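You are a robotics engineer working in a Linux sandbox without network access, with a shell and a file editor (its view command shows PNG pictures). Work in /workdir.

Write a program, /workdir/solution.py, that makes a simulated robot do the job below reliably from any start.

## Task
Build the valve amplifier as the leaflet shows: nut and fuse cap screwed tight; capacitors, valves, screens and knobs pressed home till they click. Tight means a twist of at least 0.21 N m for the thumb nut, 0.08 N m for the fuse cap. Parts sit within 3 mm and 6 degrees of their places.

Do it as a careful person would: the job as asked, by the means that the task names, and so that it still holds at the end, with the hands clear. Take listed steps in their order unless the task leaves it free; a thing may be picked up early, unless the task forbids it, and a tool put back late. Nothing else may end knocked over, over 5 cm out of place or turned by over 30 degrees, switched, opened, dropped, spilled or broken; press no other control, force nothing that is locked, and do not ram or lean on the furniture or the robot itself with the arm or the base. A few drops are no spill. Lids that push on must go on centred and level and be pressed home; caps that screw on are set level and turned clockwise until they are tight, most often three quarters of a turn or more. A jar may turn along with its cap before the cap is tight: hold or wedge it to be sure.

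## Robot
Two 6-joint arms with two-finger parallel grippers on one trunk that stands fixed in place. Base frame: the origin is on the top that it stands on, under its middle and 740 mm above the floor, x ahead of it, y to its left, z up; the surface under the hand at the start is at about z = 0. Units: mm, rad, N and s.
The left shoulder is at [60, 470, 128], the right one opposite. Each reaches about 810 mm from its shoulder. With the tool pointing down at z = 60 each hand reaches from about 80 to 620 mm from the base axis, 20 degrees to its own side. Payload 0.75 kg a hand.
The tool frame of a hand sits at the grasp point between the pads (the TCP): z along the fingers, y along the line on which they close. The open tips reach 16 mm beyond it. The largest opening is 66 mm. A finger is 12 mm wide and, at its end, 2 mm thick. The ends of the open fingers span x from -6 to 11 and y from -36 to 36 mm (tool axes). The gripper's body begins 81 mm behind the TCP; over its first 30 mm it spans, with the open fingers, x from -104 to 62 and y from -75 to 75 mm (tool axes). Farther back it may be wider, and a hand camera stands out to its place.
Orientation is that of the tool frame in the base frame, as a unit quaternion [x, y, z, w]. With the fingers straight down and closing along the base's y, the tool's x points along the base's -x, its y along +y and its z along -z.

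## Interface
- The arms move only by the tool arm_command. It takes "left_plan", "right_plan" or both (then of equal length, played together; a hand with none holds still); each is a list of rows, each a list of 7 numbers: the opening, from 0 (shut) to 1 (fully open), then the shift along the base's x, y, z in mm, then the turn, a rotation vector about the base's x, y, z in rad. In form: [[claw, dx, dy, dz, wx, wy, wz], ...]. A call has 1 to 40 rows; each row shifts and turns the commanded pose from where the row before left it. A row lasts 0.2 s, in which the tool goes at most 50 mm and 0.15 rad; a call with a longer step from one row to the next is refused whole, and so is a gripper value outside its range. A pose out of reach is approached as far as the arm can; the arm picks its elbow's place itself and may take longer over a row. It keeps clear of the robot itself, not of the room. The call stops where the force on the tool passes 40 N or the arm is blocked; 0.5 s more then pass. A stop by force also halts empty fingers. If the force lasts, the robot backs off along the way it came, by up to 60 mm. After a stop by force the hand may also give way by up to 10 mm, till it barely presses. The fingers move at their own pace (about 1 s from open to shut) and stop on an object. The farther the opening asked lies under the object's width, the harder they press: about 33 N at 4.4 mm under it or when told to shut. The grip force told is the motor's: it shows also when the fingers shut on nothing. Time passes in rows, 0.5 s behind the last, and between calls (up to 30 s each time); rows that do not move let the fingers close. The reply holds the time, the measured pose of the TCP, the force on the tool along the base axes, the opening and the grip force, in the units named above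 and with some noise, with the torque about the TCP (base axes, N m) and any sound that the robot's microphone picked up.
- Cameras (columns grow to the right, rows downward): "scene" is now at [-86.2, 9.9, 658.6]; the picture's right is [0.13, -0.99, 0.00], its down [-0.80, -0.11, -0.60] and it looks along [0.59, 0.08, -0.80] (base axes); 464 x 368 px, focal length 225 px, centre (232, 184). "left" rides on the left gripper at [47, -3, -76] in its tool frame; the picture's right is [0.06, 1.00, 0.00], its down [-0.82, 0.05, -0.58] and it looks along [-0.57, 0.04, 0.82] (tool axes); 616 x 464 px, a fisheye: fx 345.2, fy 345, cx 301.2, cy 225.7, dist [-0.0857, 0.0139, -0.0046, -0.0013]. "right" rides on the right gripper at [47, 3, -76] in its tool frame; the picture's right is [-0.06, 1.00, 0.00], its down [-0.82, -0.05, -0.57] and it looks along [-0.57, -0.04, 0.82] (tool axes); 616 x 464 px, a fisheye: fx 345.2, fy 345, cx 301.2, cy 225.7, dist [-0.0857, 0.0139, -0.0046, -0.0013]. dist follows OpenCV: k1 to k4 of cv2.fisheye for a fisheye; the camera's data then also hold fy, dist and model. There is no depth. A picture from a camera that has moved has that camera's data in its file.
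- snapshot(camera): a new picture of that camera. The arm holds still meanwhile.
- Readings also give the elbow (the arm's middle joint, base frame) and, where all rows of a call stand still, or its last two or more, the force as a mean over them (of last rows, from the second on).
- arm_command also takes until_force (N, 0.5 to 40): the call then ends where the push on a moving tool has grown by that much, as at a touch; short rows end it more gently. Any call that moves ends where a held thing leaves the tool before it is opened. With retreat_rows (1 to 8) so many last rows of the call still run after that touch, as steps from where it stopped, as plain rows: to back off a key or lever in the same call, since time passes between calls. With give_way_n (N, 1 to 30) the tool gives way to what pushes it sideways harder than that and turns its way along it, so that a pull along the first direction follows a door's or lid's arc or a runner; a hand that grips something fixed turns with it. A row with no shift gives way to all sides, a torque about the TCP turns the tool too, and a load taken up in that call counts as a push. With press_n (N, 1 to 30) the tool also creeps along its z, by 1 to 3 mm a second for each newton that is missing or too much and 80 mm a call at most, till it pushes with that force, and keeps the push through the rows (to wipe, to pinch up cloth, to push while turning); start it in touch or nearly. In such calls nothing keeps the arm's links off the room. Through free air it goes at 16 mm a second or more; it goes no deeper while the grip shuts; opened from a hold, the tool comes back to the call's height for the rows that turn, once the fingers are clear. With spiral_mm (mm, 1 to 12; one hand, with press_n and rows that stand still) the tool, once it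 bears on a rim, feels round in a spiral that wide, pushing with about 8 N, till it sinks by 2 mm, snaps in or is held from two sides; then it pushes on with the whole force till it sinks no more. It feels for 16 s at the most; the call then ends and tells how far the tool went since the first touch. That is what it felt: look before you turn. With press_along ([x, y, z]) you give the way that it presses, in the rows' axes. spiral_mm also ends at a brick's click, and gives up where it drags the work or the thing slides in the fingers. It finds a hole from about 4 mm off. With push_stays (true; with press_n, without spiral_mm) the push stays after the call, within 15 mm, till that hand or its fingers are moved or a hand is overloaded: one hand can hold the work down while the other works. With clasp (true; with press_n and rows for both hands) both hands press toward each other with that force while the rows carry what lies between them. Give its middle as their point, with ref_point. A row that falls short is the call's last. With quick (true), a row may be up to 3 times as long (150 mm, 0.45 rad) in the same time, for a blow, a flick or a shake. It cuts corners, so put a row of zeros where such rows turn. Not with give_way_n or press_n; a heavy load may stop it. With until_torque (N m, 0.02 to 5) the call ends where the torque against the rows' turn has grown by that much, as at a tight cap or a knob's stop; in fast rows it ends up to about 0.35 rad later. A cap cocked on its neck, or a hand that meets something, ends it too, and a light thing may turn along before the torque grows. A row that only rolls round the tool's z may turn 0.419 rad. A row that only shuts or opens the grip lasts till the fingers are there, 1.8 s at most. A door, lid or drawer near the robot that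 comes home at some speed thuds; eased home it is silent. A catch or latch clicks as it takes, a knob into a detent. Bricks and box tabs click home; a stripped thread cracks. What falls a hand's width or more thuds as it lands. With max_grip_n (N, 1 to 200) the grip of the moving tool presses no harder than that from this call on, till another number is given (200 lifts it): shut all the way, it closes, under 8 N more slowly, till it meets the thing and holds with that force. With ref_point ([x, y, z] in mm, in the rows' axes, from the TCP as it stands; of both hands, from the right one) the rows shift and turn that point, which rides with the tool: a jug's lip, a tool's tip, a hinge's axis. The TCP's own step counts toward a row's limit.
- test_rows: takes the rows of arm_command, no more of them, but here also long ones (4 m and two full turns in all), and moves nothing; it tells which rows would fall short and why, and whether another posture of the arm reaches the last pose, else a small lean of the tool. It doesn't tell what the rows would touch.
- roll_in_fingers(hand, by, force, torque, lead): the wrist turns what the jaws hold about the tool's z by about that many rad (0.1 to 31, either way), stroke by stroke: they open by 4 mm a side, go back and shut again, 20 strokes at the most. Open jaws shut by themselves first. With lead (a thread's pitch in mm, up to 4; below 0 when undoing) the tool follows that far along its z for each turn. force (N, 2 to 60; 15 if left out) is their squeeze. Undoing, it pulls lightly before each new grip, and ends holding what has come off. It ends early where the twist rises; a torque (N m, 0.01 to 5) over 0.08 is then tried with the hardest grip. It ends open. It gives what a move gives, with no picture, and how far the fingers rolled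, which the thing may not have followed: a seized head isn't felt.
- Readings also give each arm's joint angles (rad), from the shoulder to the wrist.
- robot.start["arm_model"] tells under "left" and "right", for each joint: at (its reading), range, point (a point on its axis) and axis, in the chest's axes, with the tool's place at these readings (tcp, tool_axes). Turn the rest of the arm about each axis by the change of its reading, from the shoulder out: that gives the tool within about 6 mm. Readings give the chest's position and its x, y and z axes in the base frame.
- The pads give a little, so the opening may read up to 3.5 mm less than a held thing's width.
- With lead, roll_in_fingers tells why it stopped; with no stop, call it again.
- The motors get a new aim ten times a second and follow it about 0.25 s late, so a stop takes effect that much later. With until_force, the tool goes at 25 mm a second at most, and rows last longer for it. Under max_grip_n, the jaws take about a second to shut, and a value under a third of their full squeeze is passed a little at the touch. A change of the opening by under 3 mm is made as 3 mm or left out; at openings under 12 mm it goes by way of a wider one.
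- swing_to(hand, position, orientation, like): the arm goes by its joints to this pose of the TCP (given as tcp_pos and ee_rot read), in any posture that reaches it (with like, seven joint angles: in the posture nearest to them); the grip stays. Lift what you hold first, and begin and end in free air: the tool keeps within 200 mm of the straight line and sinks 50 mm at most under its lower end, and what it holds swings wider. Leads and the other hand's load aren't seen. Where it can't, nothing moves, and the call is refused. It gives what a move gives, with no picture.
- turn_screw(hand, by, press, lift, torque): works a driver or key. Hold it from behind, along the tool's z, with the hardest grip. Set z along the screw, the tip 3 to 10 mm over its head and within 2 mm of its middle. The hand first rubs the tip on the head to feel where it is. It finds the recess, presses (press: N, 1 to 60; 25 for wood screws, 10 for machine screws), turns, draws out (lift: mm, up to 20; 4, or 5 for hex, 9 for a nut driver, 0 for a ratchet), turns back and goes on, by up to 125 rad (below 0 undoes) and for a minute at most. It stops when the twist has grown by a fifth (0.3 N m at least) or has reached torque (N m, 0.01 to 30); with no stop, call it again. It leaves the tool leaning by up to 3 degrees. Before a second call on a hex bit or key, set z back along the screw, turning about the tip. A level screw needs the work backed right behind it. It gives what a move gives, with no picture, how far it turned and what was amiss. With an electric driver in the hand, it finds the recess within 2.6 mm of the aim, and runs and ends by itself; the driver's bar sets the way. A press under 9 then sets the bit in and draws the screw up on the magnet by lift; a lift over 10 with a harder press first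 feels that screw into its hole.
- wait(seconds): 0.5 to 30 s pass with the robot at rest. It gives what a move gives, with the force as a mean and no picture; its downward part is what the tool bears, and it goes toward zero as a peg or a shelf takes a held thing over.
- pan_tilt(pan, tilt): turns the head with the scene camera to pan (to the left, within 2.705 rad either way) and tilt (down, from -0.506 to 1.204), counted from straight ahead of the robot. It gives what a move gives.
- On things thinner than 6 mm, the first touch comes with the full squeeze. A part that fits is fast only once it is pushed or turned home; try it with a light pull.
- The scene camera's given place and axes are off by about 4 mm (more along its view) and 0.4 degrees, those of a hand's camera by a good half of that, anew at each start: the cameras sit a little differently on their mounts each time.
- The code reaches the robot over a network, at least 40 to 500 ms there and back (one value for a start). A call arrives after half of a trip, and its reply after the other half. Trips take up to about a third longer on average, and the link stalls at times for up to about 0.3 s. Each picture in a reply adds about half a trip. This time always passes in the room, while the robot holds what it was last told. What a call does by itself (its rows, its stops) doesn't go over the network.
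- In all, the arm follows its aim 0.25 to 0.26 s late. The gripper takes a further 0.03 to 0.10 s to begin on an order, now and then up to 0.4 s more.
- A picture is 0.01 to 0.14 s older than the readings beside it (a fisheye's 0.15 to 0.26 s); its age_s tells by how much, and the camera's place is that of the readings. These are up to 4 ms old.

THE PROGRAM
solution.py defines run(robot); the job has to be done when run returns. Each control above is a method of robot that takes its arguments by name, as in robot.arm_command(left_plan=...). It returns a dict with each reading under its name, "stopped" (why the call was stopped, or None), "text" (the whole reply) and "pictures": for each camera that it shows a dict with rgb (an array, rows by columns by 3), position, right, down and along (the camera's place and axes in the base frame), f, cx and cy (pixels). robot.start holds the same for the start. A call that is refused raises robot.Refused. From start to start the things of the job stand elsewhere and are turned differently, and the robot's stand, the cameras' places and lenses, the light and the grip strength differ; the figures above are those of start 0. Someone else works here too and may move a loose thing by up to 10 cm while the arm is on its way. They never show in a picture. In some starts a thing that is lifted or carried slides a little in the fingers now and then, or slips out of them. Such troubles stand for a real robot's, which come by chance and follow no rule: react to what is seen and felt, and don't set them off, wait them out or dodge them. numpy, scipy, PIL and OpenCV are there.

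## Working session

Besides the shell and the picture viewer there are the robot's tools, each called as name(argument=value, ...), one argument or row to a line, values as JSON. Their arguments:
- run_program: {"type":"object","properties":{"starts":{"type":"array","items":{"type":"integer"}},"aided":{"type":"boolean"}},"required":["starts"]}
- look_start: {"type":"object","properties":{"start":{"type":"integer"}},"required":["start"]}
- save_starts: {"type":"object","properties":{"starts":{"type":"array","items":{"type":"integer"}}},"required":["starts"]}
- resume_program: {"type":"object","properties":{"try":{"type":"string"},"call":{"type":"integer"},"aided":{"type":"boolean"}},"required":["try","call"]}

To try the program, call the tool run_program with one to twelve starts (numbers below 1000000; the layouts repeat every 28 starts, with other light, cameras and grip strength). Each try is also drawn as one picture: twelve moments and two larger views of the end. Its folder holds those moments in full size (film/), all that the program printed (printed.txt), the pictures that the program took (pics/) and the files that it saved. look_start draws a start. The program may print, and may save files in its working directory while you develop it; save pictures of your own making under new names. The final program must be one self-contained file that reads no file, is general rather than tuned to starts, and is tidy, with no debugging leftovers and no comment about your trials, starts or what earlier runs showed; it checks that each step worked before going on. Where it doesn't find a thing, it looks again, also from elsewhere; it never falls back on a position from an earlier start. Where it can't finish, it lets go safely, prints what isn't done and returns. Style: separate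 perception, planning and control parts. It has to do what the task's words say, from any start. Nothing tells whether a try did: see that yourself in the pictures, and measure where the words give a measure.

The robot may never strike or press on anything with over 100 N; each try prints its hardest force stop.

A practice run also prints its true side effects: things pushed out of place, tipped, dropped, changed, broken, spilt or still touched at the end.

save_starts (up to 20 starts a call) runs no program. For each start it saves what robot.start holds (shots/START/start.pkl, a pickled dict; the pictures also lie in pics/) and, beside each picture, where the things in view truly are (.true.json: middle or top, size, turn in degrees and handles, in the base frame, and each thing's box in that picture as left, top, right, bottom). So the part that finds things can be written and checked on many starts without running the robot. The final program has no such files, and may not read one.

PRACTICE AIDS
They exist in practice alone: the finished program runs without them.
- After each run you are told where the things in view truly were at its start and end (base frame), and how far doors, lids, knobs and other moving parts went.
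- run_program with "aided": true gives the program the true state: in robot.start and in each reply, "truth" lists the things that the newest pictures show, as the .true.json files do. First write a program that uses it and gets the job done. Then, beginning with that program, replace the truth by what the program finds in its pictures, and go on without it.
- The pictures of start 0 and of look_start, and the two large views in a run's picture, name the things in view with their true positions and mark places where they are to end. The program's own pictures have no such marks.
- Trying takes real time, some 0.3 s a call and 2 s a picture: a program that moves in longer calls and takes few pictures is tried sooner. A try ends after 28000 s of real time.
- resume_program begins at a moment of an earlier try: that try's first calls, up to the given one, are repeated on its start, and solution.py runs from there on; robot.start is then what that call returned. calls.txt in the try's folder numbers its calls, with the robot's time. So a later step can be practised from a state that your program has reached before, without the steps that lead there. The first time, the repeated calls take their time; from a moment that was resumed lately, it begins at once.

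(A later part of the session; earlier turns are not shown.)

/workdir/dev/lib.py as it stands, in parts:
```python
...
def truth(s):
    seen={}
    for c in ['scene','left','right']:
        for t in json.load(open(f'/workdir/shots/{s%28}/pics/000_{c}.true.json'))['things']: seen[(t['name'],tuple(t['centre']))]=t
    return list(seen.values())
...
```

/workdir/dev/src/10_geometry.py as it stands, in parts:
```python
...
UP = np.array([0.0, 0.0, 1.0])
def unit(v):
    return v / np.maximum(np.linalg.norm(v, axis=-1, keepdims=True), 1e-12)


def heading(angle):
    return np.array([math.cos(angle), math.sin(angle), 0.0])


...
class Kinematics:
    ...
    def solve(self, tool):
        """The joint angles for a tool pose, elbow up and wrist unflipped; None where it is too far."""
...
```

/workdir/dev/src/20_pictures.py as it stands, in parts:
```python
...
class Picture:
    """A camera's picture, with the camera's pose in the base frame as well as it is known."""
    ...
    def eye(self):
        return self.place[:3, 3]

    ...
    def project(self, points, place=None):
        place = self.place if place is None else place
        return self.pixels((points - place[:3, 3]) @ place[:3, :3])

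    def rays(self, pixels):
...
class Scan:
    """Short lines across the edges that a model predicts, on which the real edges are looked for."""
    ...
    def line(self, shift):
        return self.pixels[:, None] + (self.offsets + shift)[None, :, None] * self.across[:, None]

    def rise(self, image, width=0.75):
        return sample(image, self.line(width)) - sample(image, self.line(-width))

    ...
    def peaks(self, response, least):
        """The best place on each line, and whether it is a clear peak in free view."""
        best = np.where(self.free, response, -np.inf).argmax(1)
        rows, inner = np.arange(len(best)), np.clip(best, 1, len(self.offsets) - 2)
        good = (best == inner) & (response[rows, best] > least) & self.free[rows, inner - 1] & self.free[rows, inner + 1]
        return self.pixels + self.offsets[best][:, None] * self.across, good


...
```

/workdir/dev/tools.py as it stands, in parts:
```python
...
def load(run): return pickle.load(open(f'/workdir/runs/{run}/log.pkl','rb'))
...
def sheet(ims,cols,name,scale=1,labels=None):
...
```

```bash
cd /workdir/dev; cat src/22_chassis.py src/40_hand.py
```

```text
# =====================================================================================================
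# Perception: the chassis, which is also the target that the arms are calibrated on
# =====================================================================================================

class ChassisMarks:
    """The chassis's outline, pad, rings and dial dots as short edge pieces, in the chassis frame."""

    BORDER, RING_EDGE, THIN_RING, DOT = range(4)

    def __init__(self):
        rows = []
        hx, hy = DECK_HALF[0] - 0.6, DECK_HALF[1] - 0.6
        for s in (-1, 1):
            rows += [([x, s * hy, DECK], [0, s, 0], self.BORDER, "edge") for x in np.arange(-156, 157, 6.0)]
            rows += [([s * hx, y, DECK], [s, 0, 0], self.BORDER, "edge") for y in np.arange(-96, 97, 6.0)]
        for n in (heading(a) for a in np.arange(24) * math.pi / 12):
            rows.append((np.r_[BOLT, DECK] + PAD_RADIUS * n, -n, self.BORDER, "BOLT"))
            for name, (x, y, inner, outer) in VALVE_RINGS.items():
                rows.append((np.array([x, y, DECK + RIM]) + inner * n, n, self.RING_EDGE, name))
                rows.append((np.array([x, y, DECK + RIM]) + outer * n, -n, self.RING_EDGE, name))
            for name, (x, y, radius) in CLIP_RINGS.items():
                rows.append((np.array([x, y, DECK + RIM]) + radius * n, n, self.THIN_RING, name))
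        for x, y in DIALS.values():
            for angle in np.radians(np.linspace(-45, 225, 11)):
                place = np.array([x, y, DECK]) + DIAL_RADIUS * heading(angle)
                rows += [(place, n, self.DOT, "dial") for n in ([1, 0, 0], [0, 1, 0])]
        self.points, self.normals = (np.array([row[i] for row in rows], float) for i in (0, 1))
        self.kinds, self.owners = (np.array([row[i] for row in rows]) for i in (2, 3))


MARKS = ChassisMarks()


def blueness(picture):
    return np.log(picture.smooth[..., 2] / picture.smooth[..., 0])


def chassis_likeness(picture, blur):
    """A function that scores many camera poses (chassis frame) by how well the chassis would fit the picture."""
    free = 1 - picture.blocked.astype(np.float32)
    blue = cv2.GaussianBlur(np.clip(blueness(picture) * 5, -1, 1) * free, (0, 0), blur)
    light = np.log(picture.smooth.mean(-1))
    size = 2 * int(5 * blur) + 3
    spots = np.clip(light - cv2.medianBlur(np.uint8(light * 40), size) / 40, 0, 0.6).astype(np.float32)
    spots *= free * (cv2.blur(blue, (size, size)) > 0.2)
    spots = cv2.GaussianBlur(spots, (0, 0), blur) - cv2.GaussianBlur(spots, (0, 0), 4 * blur)
    edge, rings = np.flatnonzero(MARKS.owners == "edge")[::3], np.flatnonzero(np.isin(MARKS.kinds, (1, 2)))[::5]
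    points = np.r_[MARKS.points[edge] - 5 * MARKS.normals[edge], MARKS.points[edge] + 5 * MARKS.normals[edge],
                   MARKS.points[rings]]

    def score(rots, eyes):
        pixels = picture.pixels((points[None] - eyes[:, None]) @ rots)
        sides = sample(blue, pixels[:, :2 * len(edge)])
        return (sides[:, :len(edge)].sum(1) - sides[:, len(edge):].sum(1)
                + 10 * sample(spots, pixels[:, 2 * len(edge):]).sum(1))
    return score


def climb(score, guesses, spread, rounds=4):
    """Random search: keeps the best guesses and scatters new ones ever closer around them."""
    random = np.random.default_rng(0)
    for _ in range(rounds):
        best = guesses[np.argsort(-score(guesses))[:12]]
        guesses = np.r_[best, np.resize(best, (480, len(spread))) + random.normal(size=(480, len(spread))) * spread]
        spread = spread * 0.45
    scores = score(guesses)
    return guesses[scores.argmax()], scores.max()


def find_chassis(picture):
    """The chassis frame from a picture of the whole table, or None."""
    likeness = chassis_likeness(picture, 1.0)

    def score(guesses):
        back = Rotation.from_rotvec(-guesses[:, 2:] * UP).as_matrix()
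        eyes = picture.eye - np.c_[guesses[:, :2], np.zeros(len(guesses))]
        return likeness(back @ picture.place[:3, :3], np.einsum("nij,nj->ni", back, eyes))

    grid = np.stack(np.meshgrid(np.arange(60, 620, 4.0), np.arange(-450, 550, 4.0), [DECK], indexing="ij"), -1)[:, :, 0]
    blue = (sample(blueness(picture), picture.project(grid), -1) > 0.12).astype(np.float32)
    middle = grid[np.unravel_index(cv2.GaussianBlur(blue, (0, 0), 20).argmax(), blue.shape)][:2]
    random = np.random.default_rng(0)
    guesses = np.c_[middle + random.normal(size=(6000, 2)) * 22, random.uniform(0, math.pi, 6000)]
    first, _ = climb(score, guesses, np.array([8, 8, 0.06]))
    results = [climb(score, (first + [0, 0, half])[None], np.array([3, 3, 0.02])) for half in (0, math.pi)]
    (x, y, yaw), value = max(results, key=lambda result: result[1])
    return pose(rotation(UP * yaw), [x, y, 0]) if value > 45 else None


def search_chassis(picture, camera):
    """The camera's pose in the chassis frame from a guess that may be many degrees off."""
    likeness = chassis_likeness(picture, 3.0)

    def score(guesses):
        return likeness(Rotation.from_rotvec(guesses[:, :3]).as_matrix() @ camera[:3, :3],
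                        camera[:3, 3] + guesses[:, 3:] * camera[:3, 2])

    spread = np.array([0.08, 0.08, 0.08, 8.0])
    best, _ = climb(score, np.random.default_rng(0).normal(size=(3000, 4)) * spread, 0.4 * spread)
    return nudged(camera, np.r_[best[3] * camera[:3, 2], best[:3]])


def track_chassis(picture, camera, blocked, hidden, reaches, spread):
    """Refines the camera's pose in the chassis frame on the chassis's edges.

    Returns the pose, its information matrix and the share of the marks in view that fit it.
    """
    keep = ~np.isin(MARKS.owners, list(hidden))
    points, normals, kinds = MARKS.points[keep], MARKS.normals[keep], MARKS.kinds[keep]
    blue, light = blueness(picture), picture.smooth.mean(-1)
    step, information, fitting, expected = np.zeros(6), np.zeros((6, 6)), 0, 0
    for reach in reaches:
        place = nudged(camera, step)
        pixels = picture.project(points, place)
        towards = picture.project(points + 0.1 * normals, place) - pixels
        scan = Scan(pixels, picture.project(points + 0.1 * np.cross(normals, UP), place) - pixels, towards, reach, blocked)
        facing = (unit(place[:3, 3] - points) * normals).sum(1)
        usable = scan.free.all(1) & (np.linalg.norm(towards, axis=1) > 0.05) & ((kinds != MARKS.RING_EDGE) | (facing > -0.03))
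        if usable.sum() < 25:
            return camera, information, 0.0
        level = np.median(sample(light, pixels[usable]))
        response = np.select([kinds[:, None] == MARKS.BORDER, kinds[:, None] == MARKS.RING_EDGE],
                             [-3 * scan.rise(blue, 0.5), scan.rise(light, 0.5) / level], scan.ridge(light) / level)
        found, good = scan.peaks(response, 0.1)
        good &= usable

        def misses(x):
            return ((picture.project(points[good], nudged(camera, x)) - found[good]) * scan.across[good]).sum(1)

        if good.sum() < 20:
            return camera, information, 0.0
        step, information = robust_fit(misses, step, spread, max(0.5, reach / 4), 3)
        fitting, expected = (np.abs(misses(step)) < 0.8).sum(), usable.sum()
    return nudged(camera, step), information, fitting / expected


class Calibration:
    """The arms' joint errors and the chassis's place, fitted to every sighting of the chassis so far."""

    PER_ARM = 22
    SPREAD = np.array([0.06] * 6 + [0.006] * 4 + [0.008] * 6 + [1.0] * 3 + [0.003] * 3)
    USUAL = np.array([1.0, 0.3, 1.3, 0.0, 1.5, 0.0])
    UNMODELLED = np.array([0.5] * 3 + [0.0022] * 3)

    def __init__(self):
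        self.arms = {side: Kinematics(side) for side in SIDES}
        self.mounts = {side: pose(rotation(np.radians(turn)), place) for side, (turn, place) in CAMERA_MOUNTS.items()}
        self.errors = {side: np.zeros(self.PER_ARM) for side in SIDES}
        self.chassis_guesses, self.chassis_places, self.sightings = [], [], []

    @property
    def chassis(self):
        return self.chassis_frame(self.chassis_places[-1])

    @staticmethod
    def chassis_frame(place):
        return pose(rotation(UP * place[2]), [place[0], place[1], 0])

    def new_chassis_place(self, frame):
        place = np.array([frame[0, 3], frame[1, 3], math.atan2(frame[1, 0], frame[0, 0])])
        self.chassis_guesses.append(place)
        self.chassis_places.append(place.copy())

    def error_terms(self, side, q):
        """How each fitted number turns the joints at this posture: zero offsets, sag, scale."""
        torques = self.arms[side].weight_torques(*self.arms[side].chain(q))
        return np.c_[np.eye(6), np.diag(torques)[:, 1:5], np.diag(q - self.USUAL)]

    def true_joints(self, side, read):
        return read + self.error_terms(side, read) @ self.errors[side][:16]

    def read_joints(self, side, true):
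        read = true
        for _ in range(2):
            read = read + true - self.true_joints(side, read)
        return read

    def mount(self, side):
        return nudged(self.mounts[side], self.errors[side][16:] * [0, 0, 0, 1, 1, 1])

    def tool(self, side, read):
        return self.arms[side].forward(self.true_joints(side, read))

    def add(self, side, read, camera, information):
        """Takes in one sighting: the camera's pose in the chassis frame at these joint readings."""
        noise = np.linalg.inv(0.25 * information + 1e-6 * np.eye(6)) + np.diag(self.UNMODELLED ** 2)
        self.sightings.append((side, read, self.error_terms(side, read), camera, np.linalg.inv(noise),
                               len(self.chassis_places) - 1))
        for _ in range(3 if len(self.sightings) < 12 else 1):
            self.refit()

    def refit(self):
        n = self.PER_ARM
        spread = np.r_[self.SPREAD, self.SPREAD, np.tile([8.0, 8.0, 0.03], len(self.chassis_places))]
        normal = np.diag(spread ** -2.0)
        pull = -normal @ np.r_[self.errors["left"], self.errors["right"],
                               (np.array(self.chassis_places) - self.chassis_guesses).ravel()]
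        for side, read, terms, seen, weight, epoch in self.sightings:
            tool, points, axes = self.arms[side].chain(read + terms @ self.errors[side][:16])
            camera = tool @ nudged(self.mounts[side], self.errors[side][16:])
            chassis = self.chassis_frame(self.chassis_places[epoch])
            slopes, first = np.zeros((6, len(spread))), n * SIDES.index(side)
            slopes[:, first:first + 16] = np.r_[np.cross(axes, camera[:3, 3] - points).T, axes.T] @ terms
            slopes[:3, first + 16:first + 19] = slopes[3:, first + 19:first + 22] = tool[:3, :3]
            column = 2 * n + 3 * epoch
            slopes[0, column] = slopes[1, column + 1] = -1
            slopes[:, column + 2] = -np.r_[np.cross(UP, camera[:3, 3] - chassis[:3, 3]), UP]
            slopes = np.kron(np.eye(2), chassis[:3, :3].T) @ slopes
            miss = step_between(inverse(chassis) @ camera, seen)
            trust = 1.0 if len(self.sightings) < 8 else 1 / (1 + miss @ weight @ miss / 40)
            normal += trust * slopes.T @ weight @ slopes
            pull += trust * slopes.T @ weight @ miss
        change = np.linalg.solve(normal, pull)
        for i, side in enumerate(SIDES):
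            self.errors[side] += change[n * i:n * i + n]
        for i, place in enumerate(self.chassis_places):
            place += change[2 * n + 3 * i:2 * n + 3 * i + 3]


# =====================================================================================================
# Control: one hand
# =====================================================================================================

class Hand:
    """Moves one arm in calibrated coordinates and keeps its latest readings."""

    ROW_SHIFT, ROW_TURN = 45.0, 0.14

    def __init__(self, rig, side):
        self.rig, self.side = rig, side
        self.model = rig.calibration
        self.arm = self.model.arms[side]
        self.take_readings(rig.robot.start)
        self.aim = self.read_pose
        self.claw = 1.0

    def take_readings(self, reply):
        side = self.side
        self.joints = np.array(reply[side + "_joint angles"], float)[[0, 1, 3, 4, 5, 6]]
        self.read_pose = pose(self.arm.forward(self.joints)[:3, :3], reply[side + "_tcp_pos"])
        self.force = np.array(reply[side + "_ft_force"], float)
        self.moment = np.array(reply[side + "_moment"], float)
        self.gap = float(reply[side + "_finger_gap"])

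    @property
    def tool(self):
        """The true pose of the tool."""
        return self.model.tool(self.side, self.joints) @ inverse(self.arm.forward(self.joints)) @ self.read_pose

    def as_read(self, tool):
        """What the readings would tell with the tool truly at this pose."""
        joints = self.arm.solve(tool)
        if joints is None:
            return tool @ inverse(self.tool) @ self.read_pose
        return self.arm.forward(self.model.read_joints(self.side, joints))

    def rows_through(self, poses, pace=1.0):
        """Rows that lead the commanded pose through these poses, given as read."""
        rows, here = [], self.aim
        for there in poses:
            step = step_between(here, there)
            count = max(1, math.ceil(max(np.linalg.norm(step[:3]) / self.ROW_SHIFT,
                                         np.linalg.norm(step[3:]) / self.ROW_TURN) / pace))
            rows += [np.r_[self.claw, step / count]] * count
            here = there
        return rows

    def still(self, count):
        return [np.r_[self.claw, np.zeros(6)]] * count

    def send(self, rows, **options):
        """Plays the rows; the reply tells of the last call that they took."""
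        while True:
            now, rows = rows[:40], rows[40:]
            reply = self.rig.call("arm_command", **{self.side + "_plan": [[float(v) for v in row] for row in now]}, **options)
            for row in now:
                self.aim = nudged(self.aim, row[1:])
            if reply["stopped"] or "out of reach" in reply["text"] or "press_n" in options:
                self.aim = self.read_pose
                return reply
            if not rows:
                return reply

    def move(self, *tools, pace=1.0, rest=0, **options):
        return self.send(self.rows_through([self.as_read(tool) for tool in tools], pace) + self.still(rest), **options)

    def look(self):
        tool = self.tool
        data = self.rig.call("snapshot", camera=self.side)["pictures"][self.side]
        picture = Picture(data, tool @ self.model.mount(self.side))
        picture.block_fingers(tool, self.gap)
        return picture


class Rig:
    """The robot: its calibration, its hands and its head."""

    def __init__(self, robot):
        self.robot = robot
        self.calibration = Calibration()
        self.hands = {side: Hand(self, side) for side in SIDES}

    def call(self, control, **arguments):
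        reply = getattr(self.robot, control)(**arguments)
        for side, hand in self.hands.items():
            if side + "_tcp_pos" in reply:
                hand.take_readings(reply)
        return reply

    def overview(self):
        data = self.call("snapshot", camera="scene")["pictures"]["scene"]
        u, _, v = np.linalg.svd(np.column_stack([data["right"], data["down"], data["along"]]))
        return Picture(data, pose(u @ v, data["position"]))
```

```bash
cd /workdir/dev; cat build.py lib.py tools.py dbg.py e_cal.py e1.py
```

```text
import sys,glob
def source(upto=99):
    return ''.join(open(f).read() for f in sorted(glob.glob('/workdir/dev/src/*.py')) if int(f.split('/')[-1][:2])<=upto)
if __name__=='__main__':
    s=source()
    for extra in sys.argv[1:]: s+='\n\n'+open('/workdir/dev/'+extra).read()
    compile(s,'solution.py','exec');open('/workdir/solution.py','w').write(s)
import build,pickle,json,time,sys
exec(compile(build.source(),'lib_src','exec'))
from tools import sheet,load,snaps
np.set_printoptions(precision=2,suppress=True,linewidth=170)
def truth(s):
    seen={}
    for c in ['scene','left','right']:
        for t in json.load(open(f'/workdir/shots/{s%28}/pics/000_{c}.true.json'))['things']: seen[(t['name'],tuple(t['centre']))]=t
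    return list(seen.values())
def given(d):
    u,_,vt=np.linalg.svd(np.array([d['right'],d['down'],d['along']]).T);return pose(u@vt,d['position'])
import numpy as np, pickle, cv2
from scipy.spatial.transform import Rotation as Rot
def load(run): return pickle.load(open(f'/workdir/runs/{run}/log.pkl','rb'))
def snaps(D,h=None):
    return [(e['h'],e['o']['pictures'][e['h']],e['last']) for e in D['log'] if e['kind']=='snap' and (e['h']==h if h else e['h']!='scene')]
def campose(p):
    R=np.array([p['right'],p['down'],p['along']]).T
    u,_,vt=np.linalg.svd(R); return u@vt,np.array(p['position'])
def proj(p,X,R=None,t=None):
    if R is None: R,t=campose(p)
    Y=(X-t)@R
    if 'dist' not in p: return np.stack([p['f']*Y[...,0]/Y[...,2]+p['cx'],p['f']*Y[...,1]/Y[...,2]+p['cy']],-1)
    r=np.hypot(Y[...,0],Y[...,1])+1e-9; th=np.arctan2(r,Y[...,2]); k=p['dist']; t2=th*th
    d=th*(1+t2*(k[0]+t2*(k[1]+t2*(k[2]+t2*k[3]))))/r
    return np.stack([p['f']*Y[...,0]*d+p['cx'],p['fy']*Y[...,1]*d+p['cy']],-1)
def sheet(ims,cols,name,scale=1,labels=None):
    ims=[cv2.resize(i,None,fx=scale,fy=scale,interpolation=cv2.INTER_CUBIC if scale>1 else cv2.INTER_AREA) if scale!=1 else i for i in ims]
    h=max(i.shape[0] for i in ims);w=max(i.shape[1] for i in ims);rows=-(-len(ims)//cols)
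    W=np.zeros((rows*h,cols*w,3),np.uint8)
    for k,i in enumerate(ims):
        if i.ndim==2: i=np.dstack([i]*3)
        W[k//cols*h:k//cols*h+i.shape[0],k%cols*w:k%cols*w+i.shape[1]]=i
        if labels: cv2.putText(W,str(labels[k]),(k%cols*w+3,k//cols*h+14),0,0.5,(255,255,0),1)
    cv2.imwrite('/workdir/v/'+name+'.png',W[...,::-1])
import pickle, time
LOG=[];_call=Rig.call;_look=Hand.look
def call(self,control,**a):
    r=_call(self,control,**a)
    if control!='snapshot':
        extra=[l for l in r['text'].split('\n') if not any(k in l for k in ('_tcp_pos','_ee_rot','_ft_force','_moment','_finger_gap','_grasp_force','_joint angles','_elbow','chest ','head pan','joints allow')) and not l.startswith('t:')]
        if extra or r['stopped']: print('   [%d] %s'%(len(LOG)+1,control),r['stopped'],extra)
    LOG.append(dict(kind=control,args=a,o={k:v for k,v in r.items() if k not in('pictures','text')},tool={h:x.tool for h,x in self.hands.items()}))
    if control=='snapshot': LOG[-1]['data']=r['pictures'][a['camera']]
    return r
def look(self):
    p=_look(self);LOG[-1].update(place=p.place,side=self.side,gap=self.gap,joints=self.joints,tag=TAG[0]);return p
TAG=['']
Rig.call=call;Hand.look=look
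np.set_printoptions(precision=2,suppress=True,linewidth=170)
def save(rig): pickle.dump(dict(log=LOG,cal=rig.calibration.__dict__|{'arms':None}),open('log.pkl','wb'))
def az_out(hand,p): return math.atan2(p[1]-hand.arm.shoulder[1],p[0]-hand.arm.shoulder[0])
def park(h): h.move(pose(hand_turn(math.pi-h.arm.sign*0.5),[300,h.arm.sign*400,250]))
def calibrate(rig):
    C=rig.calibration
    for h in rig.hands.values(): park(h)
    C.new_chassis_place(find_chassis(rig.overview()))
    for h in rig.hands.values():
        sg=h.arm.sign;obs=[];pics=[]
        for p,az,lean in (([300,50+sg*120,230],0,0),([300,50+sg*120,170],-1.2,-0.1),([330,50+sg*100,170],1.0,0.2),([290,50+sg*130,150],0,-0.4),([320,50+sg*100,150],-0.3,0.3)):
            p=np.array(p,float)-([0,50,0] if sg<0 else 0)*np.ones(3)
            h.move(pose(hand_turn(az_out(h,p)+math.pi+sg*az,lean),p),rest=3)
            P=h.look();c=search_chassis(P,inverse(C.chassis)@P.place)
            c,I,f=track_chassis(P,c,P.blocked,[],(8,5,3,2),np.array([10]*3+[.1]*3));print(h.side,f)
            if f>0.6: C.add(h.side,h.joints,c,I)
            pics.append(P)
        park(h);h.send(h.still(2));pics+=[h.look()]*3
        for P in pics: P.place=np.eye(4)
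        m=camera_seat(pics,C.mounts[h.side]);print(step_between(C.mounts[h.side],m));C.mounts[h.side]=m
        for _ in range(3): C.refit()
    print(C.chassis_places,[np.degrees(e[:6]) for e in C.errors.values()])
def run(robot):
    rig=Rig(robot);calibrate(rig);L,R=rig.hands['left'],rig.hands['right']
    sc=rig.overview()
    things=[('trafo',306,281),('disc',333,503),('black',409,277),('green',223,435),('screen',171,355),('bknob',*sc.on_level([150,166],10)[:2]),('cap',*sc.on_level([125,170],10)[:2]),
      ('fuse',368,-166),('nut',416,-222),('capac',451,-152),('red',221,-144),('screen',107,-8),('green',358,-254)]
    for name,x,y in things:
        h=L if y>0 else R;TAG[0]=name;p=np.array([x,y,0.]);a=az_out(h,p)+math.pi
        up=lambda T:shifted(T,UP*(160-T[2,3]))
        for da,lean,z in ((0,0,75),(1.3,-0.5,60),(-1.3,-0.5,60)):
            Rm=hand_turn(a+da,lean);T=pose(Rm,p+UP*15+0*Rm[:,0]);ray=unit(np.array([10,0,16.])-[47,0,-76]+np.array([14,0,0]))
            d=Rm@ray;cam=p+UP*15-d*(z+80-15)/abs(d[2])*(1 if lean==0 else 0.75);T=pose(Rm,cam-Rm@[47,0,-76]);T[2,3]=max(T[2,3],z)
            if h.arm.solve(T) is None: continue
            h.move(up(h.tool),up(T),T,rest=3);h.look()
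        h.move(up(h.tool))
    # gripper from the side
    park(L);park(R);TAG[0]='grip'
    R.move(pose(hand_turn(math.pi),[280,-60,200]),rest=2)
    for az in (math.pi,math.pi*1.5):
        R.move(pose(hand_turn(az),[280,-60,200]),rest=2)
        L.move(pose(hand_turn(math.pi/2,-1.2),[280,130,230]),rest=3);L.look()
    park(L)
    # small moves
    TAG[0]='small';rng=np.random.default_rng(0)
    for p in ([230,-60,120],[330,-60,130],[230,-250,120]):
        T=pose(hand_turn(az_out(R,p)+math.pi),p);R.move(shifted(T,UP*60));R.move(T,rest=1)
        for k in range(5):
            e=step_between(R.tool,T);print('settle',e[:3],np.degrees(e[3:]),R.force)
            R.send([np.r_[1,e]]+R.still(1))
        for k in range(4):
            T=shifted(T,-UP*6);R.send([np.r_[1,0,0,-6,0,0,0]]+R.still(1));e=step_between(R.tool,T);print('down',e[:3],np.degrees(e[3:]),R.force)
        for k in range(6):
            d=np.r_[heading(rng.uniform(0,6.3))*2,0,0,0];t=R.tool;R.send([np.r_[1,d]]+R.still(1));print('step',d[:3],step_between(t,R.tool)[:3])
        R.aim=R.read_pose
    for h,p in ((R,[220,-60,40]),(R,[250,-330,40]),(L,[200,220,40]),(L,[450,470,40])):
        T=pose(hand_turn(az_out(h,p)+math.pi),p);h.move(shifted(h.tool,UP*80),shifted(T,UP*100),T)
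        f=h.force;r=h.move(shifted(T,-UP*40),pace=0.1,until_force=6);print('touch',carry(h.tool,[3.7,0,15.8]),f,h.force)
        h.send(h.still(2));print('  after',carry(h.tool,[3.7,0,15.8]),h.force)
        t=h.tool;h.send([np.r_[1,0,0,30,0,0,0]]+h.still(2));print('  up',step_between(t,h.tool)[:3])
    save(rig)
```

```bash
cd /workdir/dev; cat > t2.py <<'E'
from lib import *
D=load('007_start0')
L=[e for e in D['log'] if 'tag' in e and e['tag']]
for i,e in enumerate(L): print(i,e['tag'],e['side'],e['place'][:3,3])
pickle.dump(L,open('L7.pkl','wb'))
ims=[e['data']['rgb'][20:300,130:470] for e in L[:18]]
sheet(ims,6,'a',1,[f"{i} {e['tag']}" for i,e in enumerate(L[:18])])
ims=[e['data']['rgb'][20:300,130:470] for e in L[18:]]
sheet(ims,6,'b',1,[f"{i+18} {e['tag']}" for i,e in enumerate(L[18:])])
for t in truth(0): print(t)
E
OMP_NUM_THREADS=1 python3 t2.py
```

```text
0 trafo left [274.72 301.71 166.49]
1 trafo left [236.83 226.93 118.32]
2 trafo left [335.65 366.24 118.82]
3 disc left [296.21 495.76 167.45]
4 disc left [321.97 413.54 119.43]
5 disc left [292.56 586.17 118.  ]
6 black left [372.91 291.66 164.6 ]
7 black left [347.24 212.69 117.85]
8 black left [422.42 366.15 121.39]
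9 green left [184.9  439.79 169.48]
10 green left [179.15 358.2  126.33]
11 green left [216.68 521.38 122.08]
12 screen left [143.39 377.81 155.4 ]
13 screen left [ 95.49 306.52 124.15]
14 screen left [209.77 436.91 155.12]
15 bknob left [399.24 398.02 156.76]
16 bknob left [398.79 312.85 109.29]
17 bknob left [424.93 481.46 110.53]
18 cap left [366.69 473.45 158.26]
19 cap left [387.45 392.88 110.63]
20 cap left [374.29 562.21 112.88]
21 fuse right [ 339.8  -192.    161.64]
22 fuse right [ 411.14 -247.54  115.3 ]
23 fuse right [ 289.49 -122.9   114.5 ]
24 nut right [ 381.62 -244.06  160.84]
25 nut right [ 444.97 -309.95  115.01]
26 nut right [ 347.01 -165.57  115.1 ]
27 capac right [ 418.15 -177.04  161.06]
28 capac right [ 483.93 -238.24  112.89]
29 capac right [ 377.55 -101.36  114.2 ]
30 red right [ 203.32 -179.88  164.42]
31 red right [ 284.55 -209.11  114.71]
32 red right [ 130.41 -127.18  115.9 ]
33 screen right [ 99.87 -47.75 163.85]
34 screen right [187.82 -44.72 116.51]
35 screen right [ 16.79 -24.93 115.21]
36 green right [ 325.32 -277.62  164.33]
37 green right [ 384.2  -342.58  114.94]
38 green right [ 287.13 -197.13  117.37]
39 grip left [277.07 220.8  211.89]
40 grip left [277.17 220.61 212.  ]
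{'name': 'amplifier chassis', 'centre': [348.0, 50.0, 46.0], 'size': [320.0, 200.0, 92.0], 'yaw': -90.0, 'tilt': 0, 'foot_top_z': [0.0, 92.0], 'box': [326, -39, 643, 215]}
{'name': 'ring transformer', 'centre': [306.0, 281.0, 15.0], 'size': [58.0, 58.0, 30.0], 'yaw': -163.0, 'tilt': 0, 'foot_top_z': [0.0, 30.0], 'box': [596, 65, 645, 139]}
{'name': 'clamp disc', 'centre': [333.0, 503.0, 6.0], 'size': [48.0, 48.0, 11.0], 'yaw': -27.0, 'tilt': 0, 'foot_top_z': [0.0, 11.0]}
{'name': 'fuse', 'centre': [368.0, -166.0, 20.0], 'size': [6.0, 6.0, 32.0], 'yaw': -111.0, 'tilt': 0, 'foot_top_z': [4.0, 36.0], 'box': [264, 111, 275, 127]}
{'name': 'thumb nut', 'centre': [416.0, -222.0, 7.0], 'size': [28.0, 28.0, 14.0], 'yaw': 70.0, 'tilt': 0, 'foot_top_z': [0.0, 14.0], 'box': [204, 149, 234, 178]}
{'name': 'blue capacitor', 'centre': [147.0, 90.0, 15.0], 'size': [30.0, 30.0, 46.0], 'yaw': -35.0, 'tilt': 90, 'foot_top_z': [0.0, 30.0], 'box': [489, -87, 568, -19]}
{'name': 'blue capacitor', 'centre': [451.0, -152.0, 15.0], 'size': [30.0, 30.0, 46.0], 'yaw': 165.0, 'tilt': 90, 'foot_top_z': [0.0, 30.0], 'box': [267, 175, 318, 213]}
{'name': 'red rectifier valve', 'centre': [221.0, -144.0, 13.0], 'size': [26.0, 26.0, 62.0], 'yaw': 112.0, 'tilt': 90, 'foot_top_z': [0.0, 26.0], 'box': [247, -65, 330, -20]}
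{'name': 'large black valve', 'centre': [598.0, 454.0, 16.0], 'size': [31.0, 31.0, 80.0], 'yaw': 178.0, 'tilt': 90, 'foot_top_z': [0.0, 31.0]}
{'name': 'large black valve', 'centre': [409.0, 277.0, 16.0], 'size': [31.0, 31.0, 80.0], 'yaw': 124.0, 'tilt': 90, 'foot_top_z': [0.0, 31.0], 'box': [585, 140, 630, 197]}
{'name': 'small green valve', 'centre': [514.0, 365.0, 10.0], 'size': [20.0, 20.0, 46.0], 'yaw': -3.0, 'tilt': 88, 'foot_top_z': [-1.0, 20.0]}
{'name': 'valve screen', 'centre': [107.0, -8.0, 15.0], 'size': [29.0, 29.0, 52.0], 'yaw': 62.0, 'tilt': 90, 'foot_top_z': [0.0, 29.0], 'box': [439, -106, 458, -96]}
{'name': 'small green valve', 'centre': [358.0, -254.0, 10.0], 'size': [20.0, 20.0, 46.0], 'yaw': -146.0, 'tilt': 88, 'foot_top_z': [-1.0, 20.0], 'box': [153, 85, 201, 135]}
{'name': 'valve screen', 'centre': [171.0, 355.0, 15.0], 'size': [29.0, 29.0, 52.0], 'yaw': -126.0, 'tilt': 90, 'foot_top_z': [0.0, 29.0]}
{'name': 'small green valve', 'centre': [223.0, 435.0, 10.0], 'size': [20.0, 20.0, 46.0], 'yaw': 142.0, 'tilt': 88, 'foot_top_z': [-1.0, 20.0]}
{'name': 'valve screen', 'centre': [537.0, -204.0, 15.0], 'size': [29.0, 29.0, 52.0], 'yaw': 108.0, 'tilt': 90, 'foot_top_z': [0.0, 29.0], 'box': [227, 242, 278, 278]}
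```

View /workdir/v/a.png

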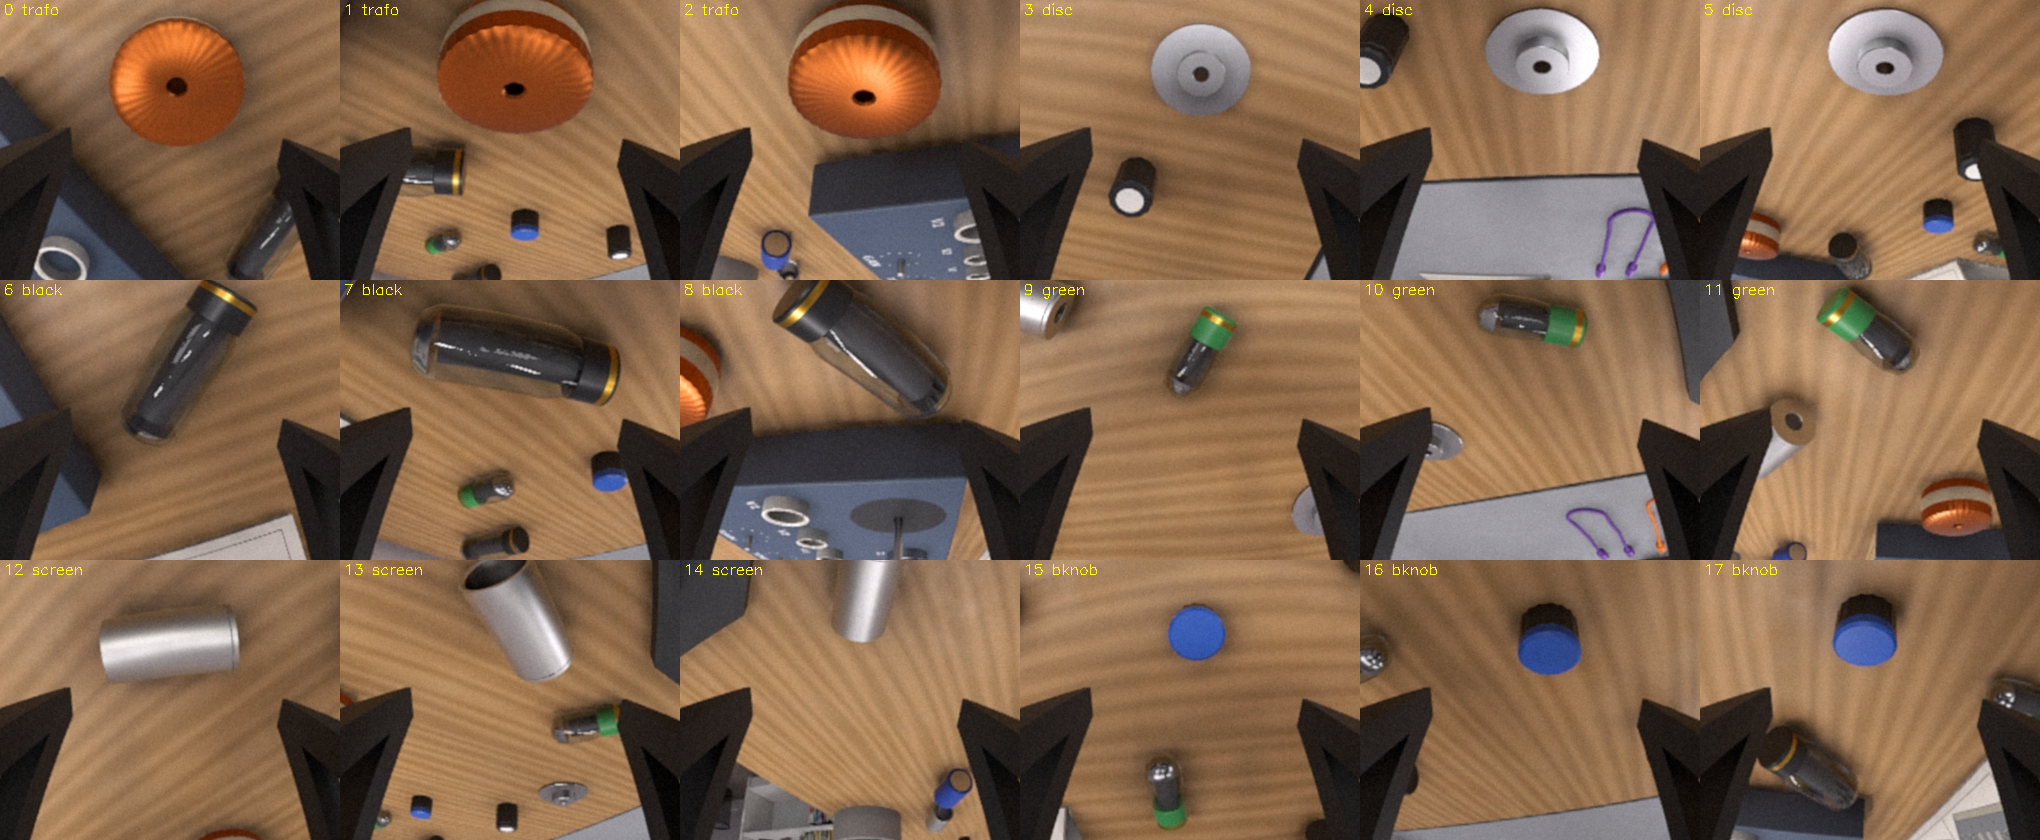

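View /workdir/v/b.png

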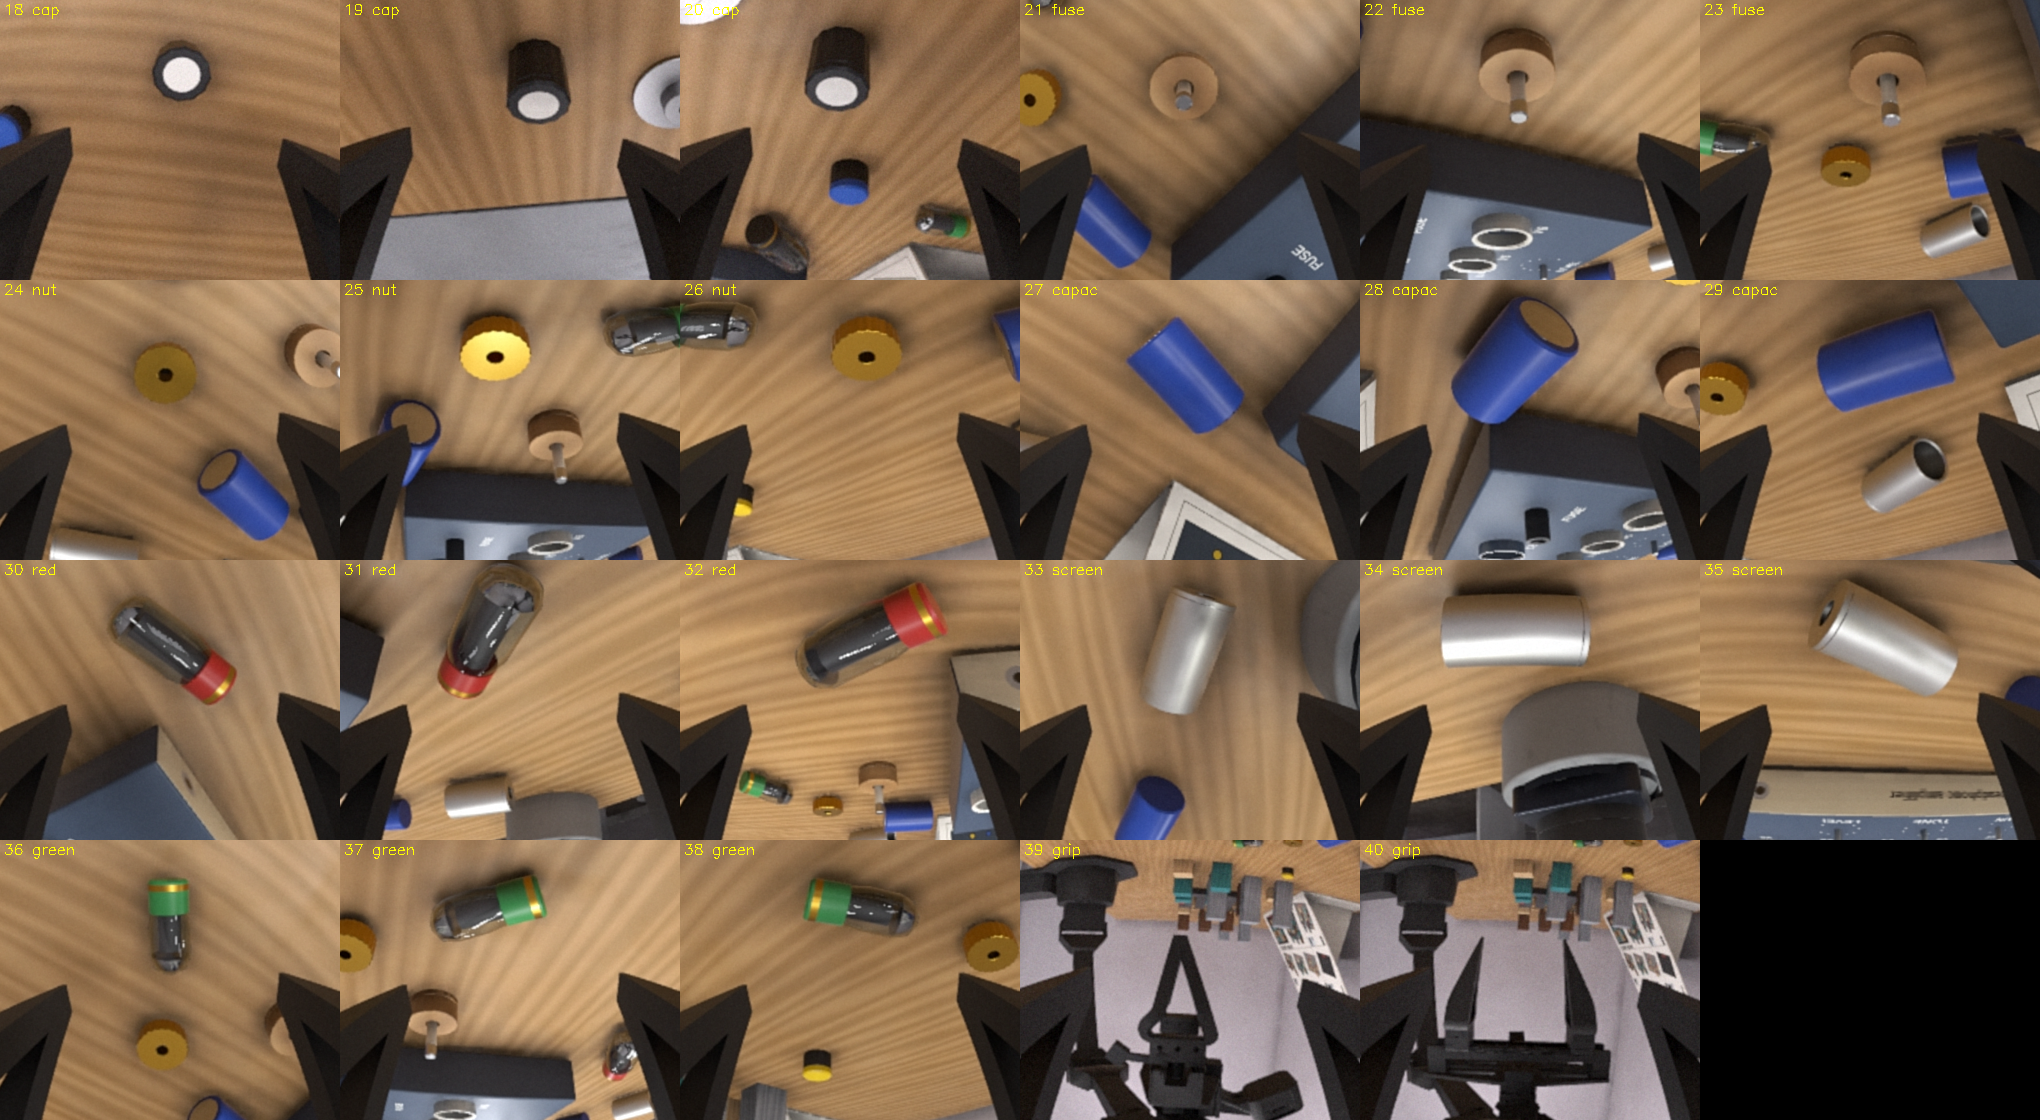

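```bash
cd /workdir/dev; cat > t3.py <<'E'
from lib import *
L=pickle.load(open('L7.pkl','rb'))
def pic(i): return Picture(L[i]['data'],L[i]['place'])
def ortho(P,c,u,v,hu,hv,res=0.2):
    a=np.arange(-hu,hu,res);b=np.arange(hv,-hv,-res)
    X=c+a[None,:,None]*u+b[:,None,None]*v
    px=P.project(X).astype(np.float32)
    im=cv2.remap(P.rgb,px,None,cv2.INTER_CUBIC)
    im=np.uint8(255*(im/255.)**0.7)
    for k in range(-int(hu//5),int(hu//5)+1):
        x=int((k*5+hu)/res);cv2.line(im,(x,0),(x,12 if k%2==0 else 6),(0,255,255),1);cv2.line(im,(x,im.shape[0]//2-2),(x,im.shape[0]//2+2),(0,255,255),1)
    for k in range(-int(hv//5),int(hv//5)+1):
        y=int((k*5+hv)/res);cv2.line(im,(0,y),(12 if k%2==0 else 6,y),(0,255,255),1);cv2.line(im,(im.shape[1]//2-2,y),(im.shape[1]//2+2,y),(0,255,255),1)
    return im
if __name__=='__main__':
  ims=[];lab=[]
  for idx,c,yaw in (((6,7,8),(409,277,15.5),124),((30,31,32),(221,-144,13),112),((36,37,38),(358,-254,10),-146),((27,28,29),(451,-152,15),165),((33,34,35),(107,-8,14.5),62)):
    for i in idx:
        P=pic(i);c=np.array(c,float);a=heading(math.radians(yaw));v=unit(np.cross(P.eye-c,a))
        ims.append(ortho(P,c,a,v,50,22.5));lab.append(i)
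  sheet(ims,3,'a',1,lab)
E
OMP_NUM_THREADS=1 python3 t3.py
```

```text
(no output)
```

View /workdir/v/a.png

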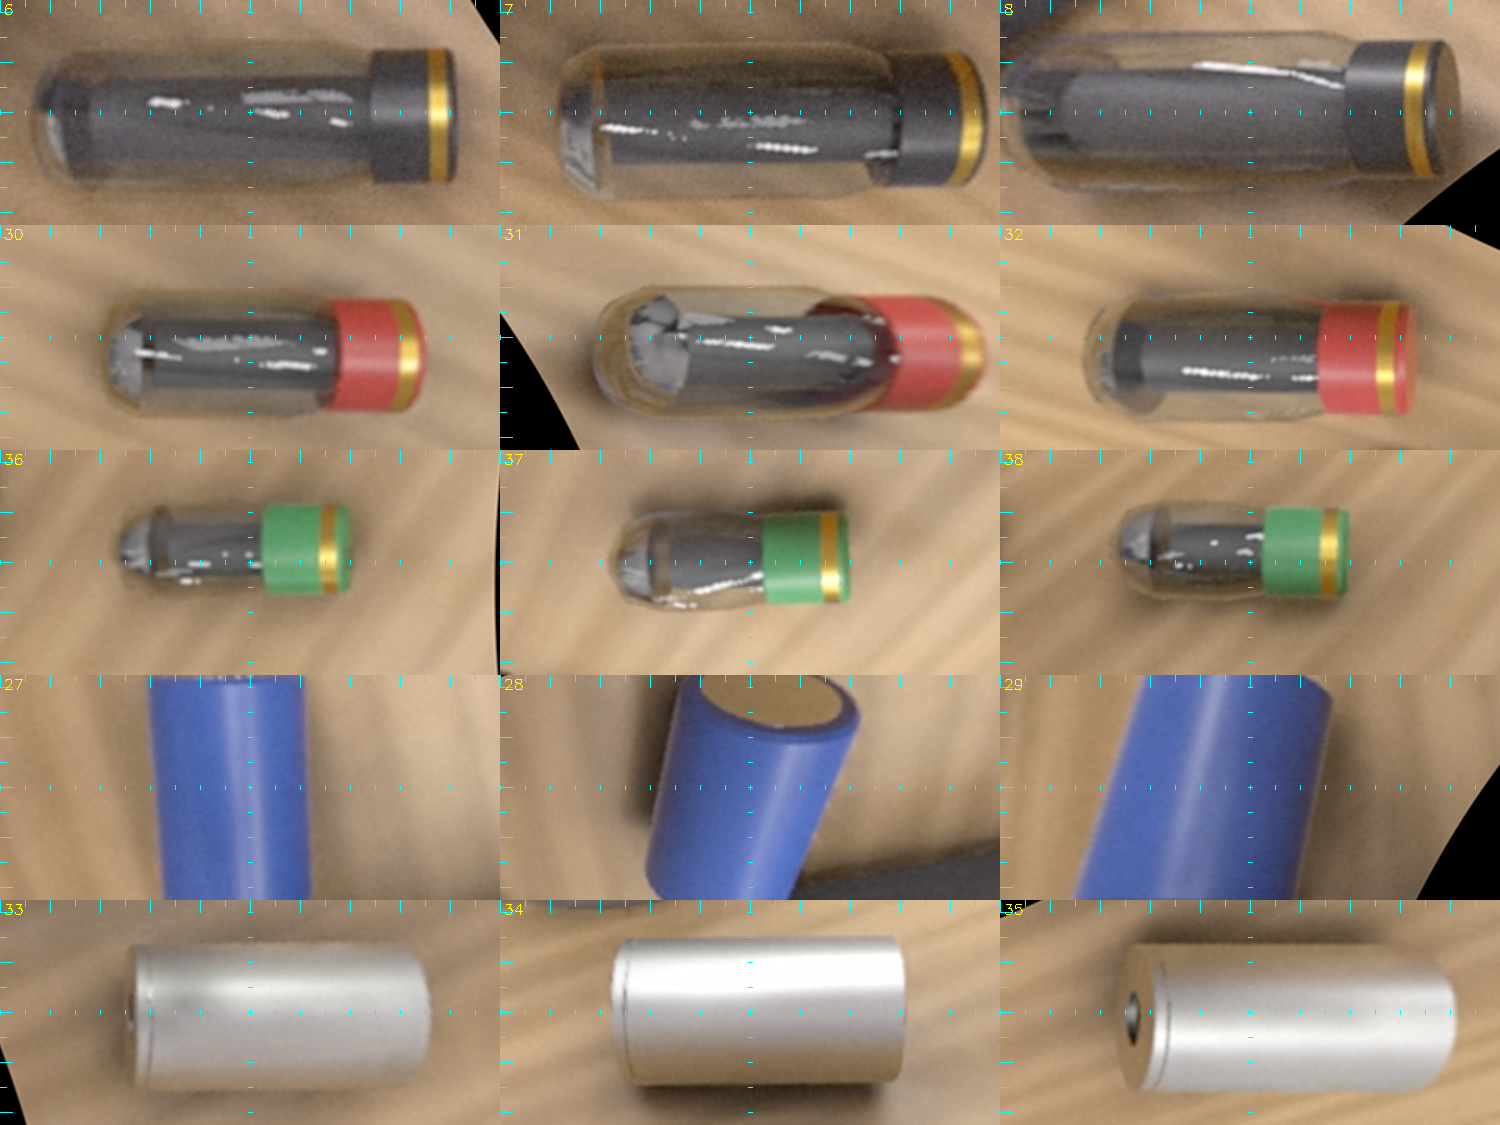

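```bash
cd /workdir/dev; cat > t4.py <<'E'
from t3 import *
from scipy.optimize import least_squares
def circle(idx,c,r,pol=None,name='',reach=(6,4,2)):
    x=np.r_[c,r].astype(float);ang=np.arange(48)*math.pi/24;N=np.stack([np.cos(ang),np.sin(ang),0*ang],1)
    for re in reach:
        obs=[]
        for i in idx:
            P=pic(i);pts=x[:3]+x[3]*N;px=P.project(pts)
            s=Scan(px,P.project(pts+0.1*np.cross(N,UP))-px,P.project(pts+0.1*N)-px,re,P.blocked*0)
            resp=np.linalg.norm(s.rise(np.sqrt(P.smooth),0.5),axis=-1)
            f,g=s.peaks(resp,0.3);obs.append((P,f,g,s.across))
        def res(x): return np.concatenate([((P.project(x[:3]+x[3]*N)-f)*a).sum(1)[g] for P,f,g,a in obs])
        o=least_squares(res,x,loss='cauchy',f_scale=0.5);x=o.x
    print(name,x,np.median(np.abs(o.fun)).round(2),len(o.fun));return x
if __name__=='__main__':
  ims=[];lab=[]
  for name,idx,c,r in (('trafo hole',(0,1,2),(306,281,30),4),('disc hole',(3,4,5),(333,503,11),3.5),('disc hub',(3,4,5),(333,503,11),11),('disc',(3,4,5),(333,503,2),24),
     ('knob',(15,16,17),None,11),('cap white',(18,19,20),None,7),('fuse',(21,22,23),(368,-166,36),3),('stand',(21,22,23),(368,-166,14),14),('nut hole',(24,25,26),(416,-222,14),3),('nut',(24,25,26),(416,-222,14),14)):
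    if c is None:
        px={'knob':((15,176,73),(16,190,89),(17,165,81)),'cap white':((18,182,74),(19,198,105),(20,157,92))}[name]
        A=np.zeros((3,3));b=np.zeros(3)
        for i,u,v in px:
            P=pic(i);d=P.rays(np.array([u+130,v+20.]));M=np.eye(3)-np.outer(d,d);A+=M;b+=M@P.eye
        c=np.linalg.solve(A,b)
    x=circle(idx,c,r,name=name)
    if name in('trafo hole','disc hole','knob','cap white','fuse','nut hole'):
        for i in idx[1:]:
            P=pic(i);c=np.r_[x[:2],20];u=unit(np.cross(UP,P.eye-c))
            ims.append(ortho(P,c,u,UP,35,35));lab.append(name)
  sheet(ims,4,'a',1,lab)
E
OMP_NUM_THREADS=1 python3 t4.py
```

```text
trafo hole [304.87 280.61  30.79   3.24] 0.44 121
disc hole [331.68 504.27  12.83   3.39] 0.48 138
disc hub [331.89 504.35  12.65  10.72] 0.32 108
disc [331.89 504.32   4.73  23.92] 0.43 135
knob [430.07 396.    19.98  11.58] 0.45 130
cap white [396.14 480.69  28.54   7.31] 0.29 144
fuse [ 368.83 -164.     34.54    3.18] 0.54 77
stand [ 371.53 -165.97   16.5    14.9 ] 0.55 116
nut hole [ 417.15 -221.74   13.95    2.04] 0.38 29
nut [ 420.25 -222.07   15.26   13.63] 0.41 142
```

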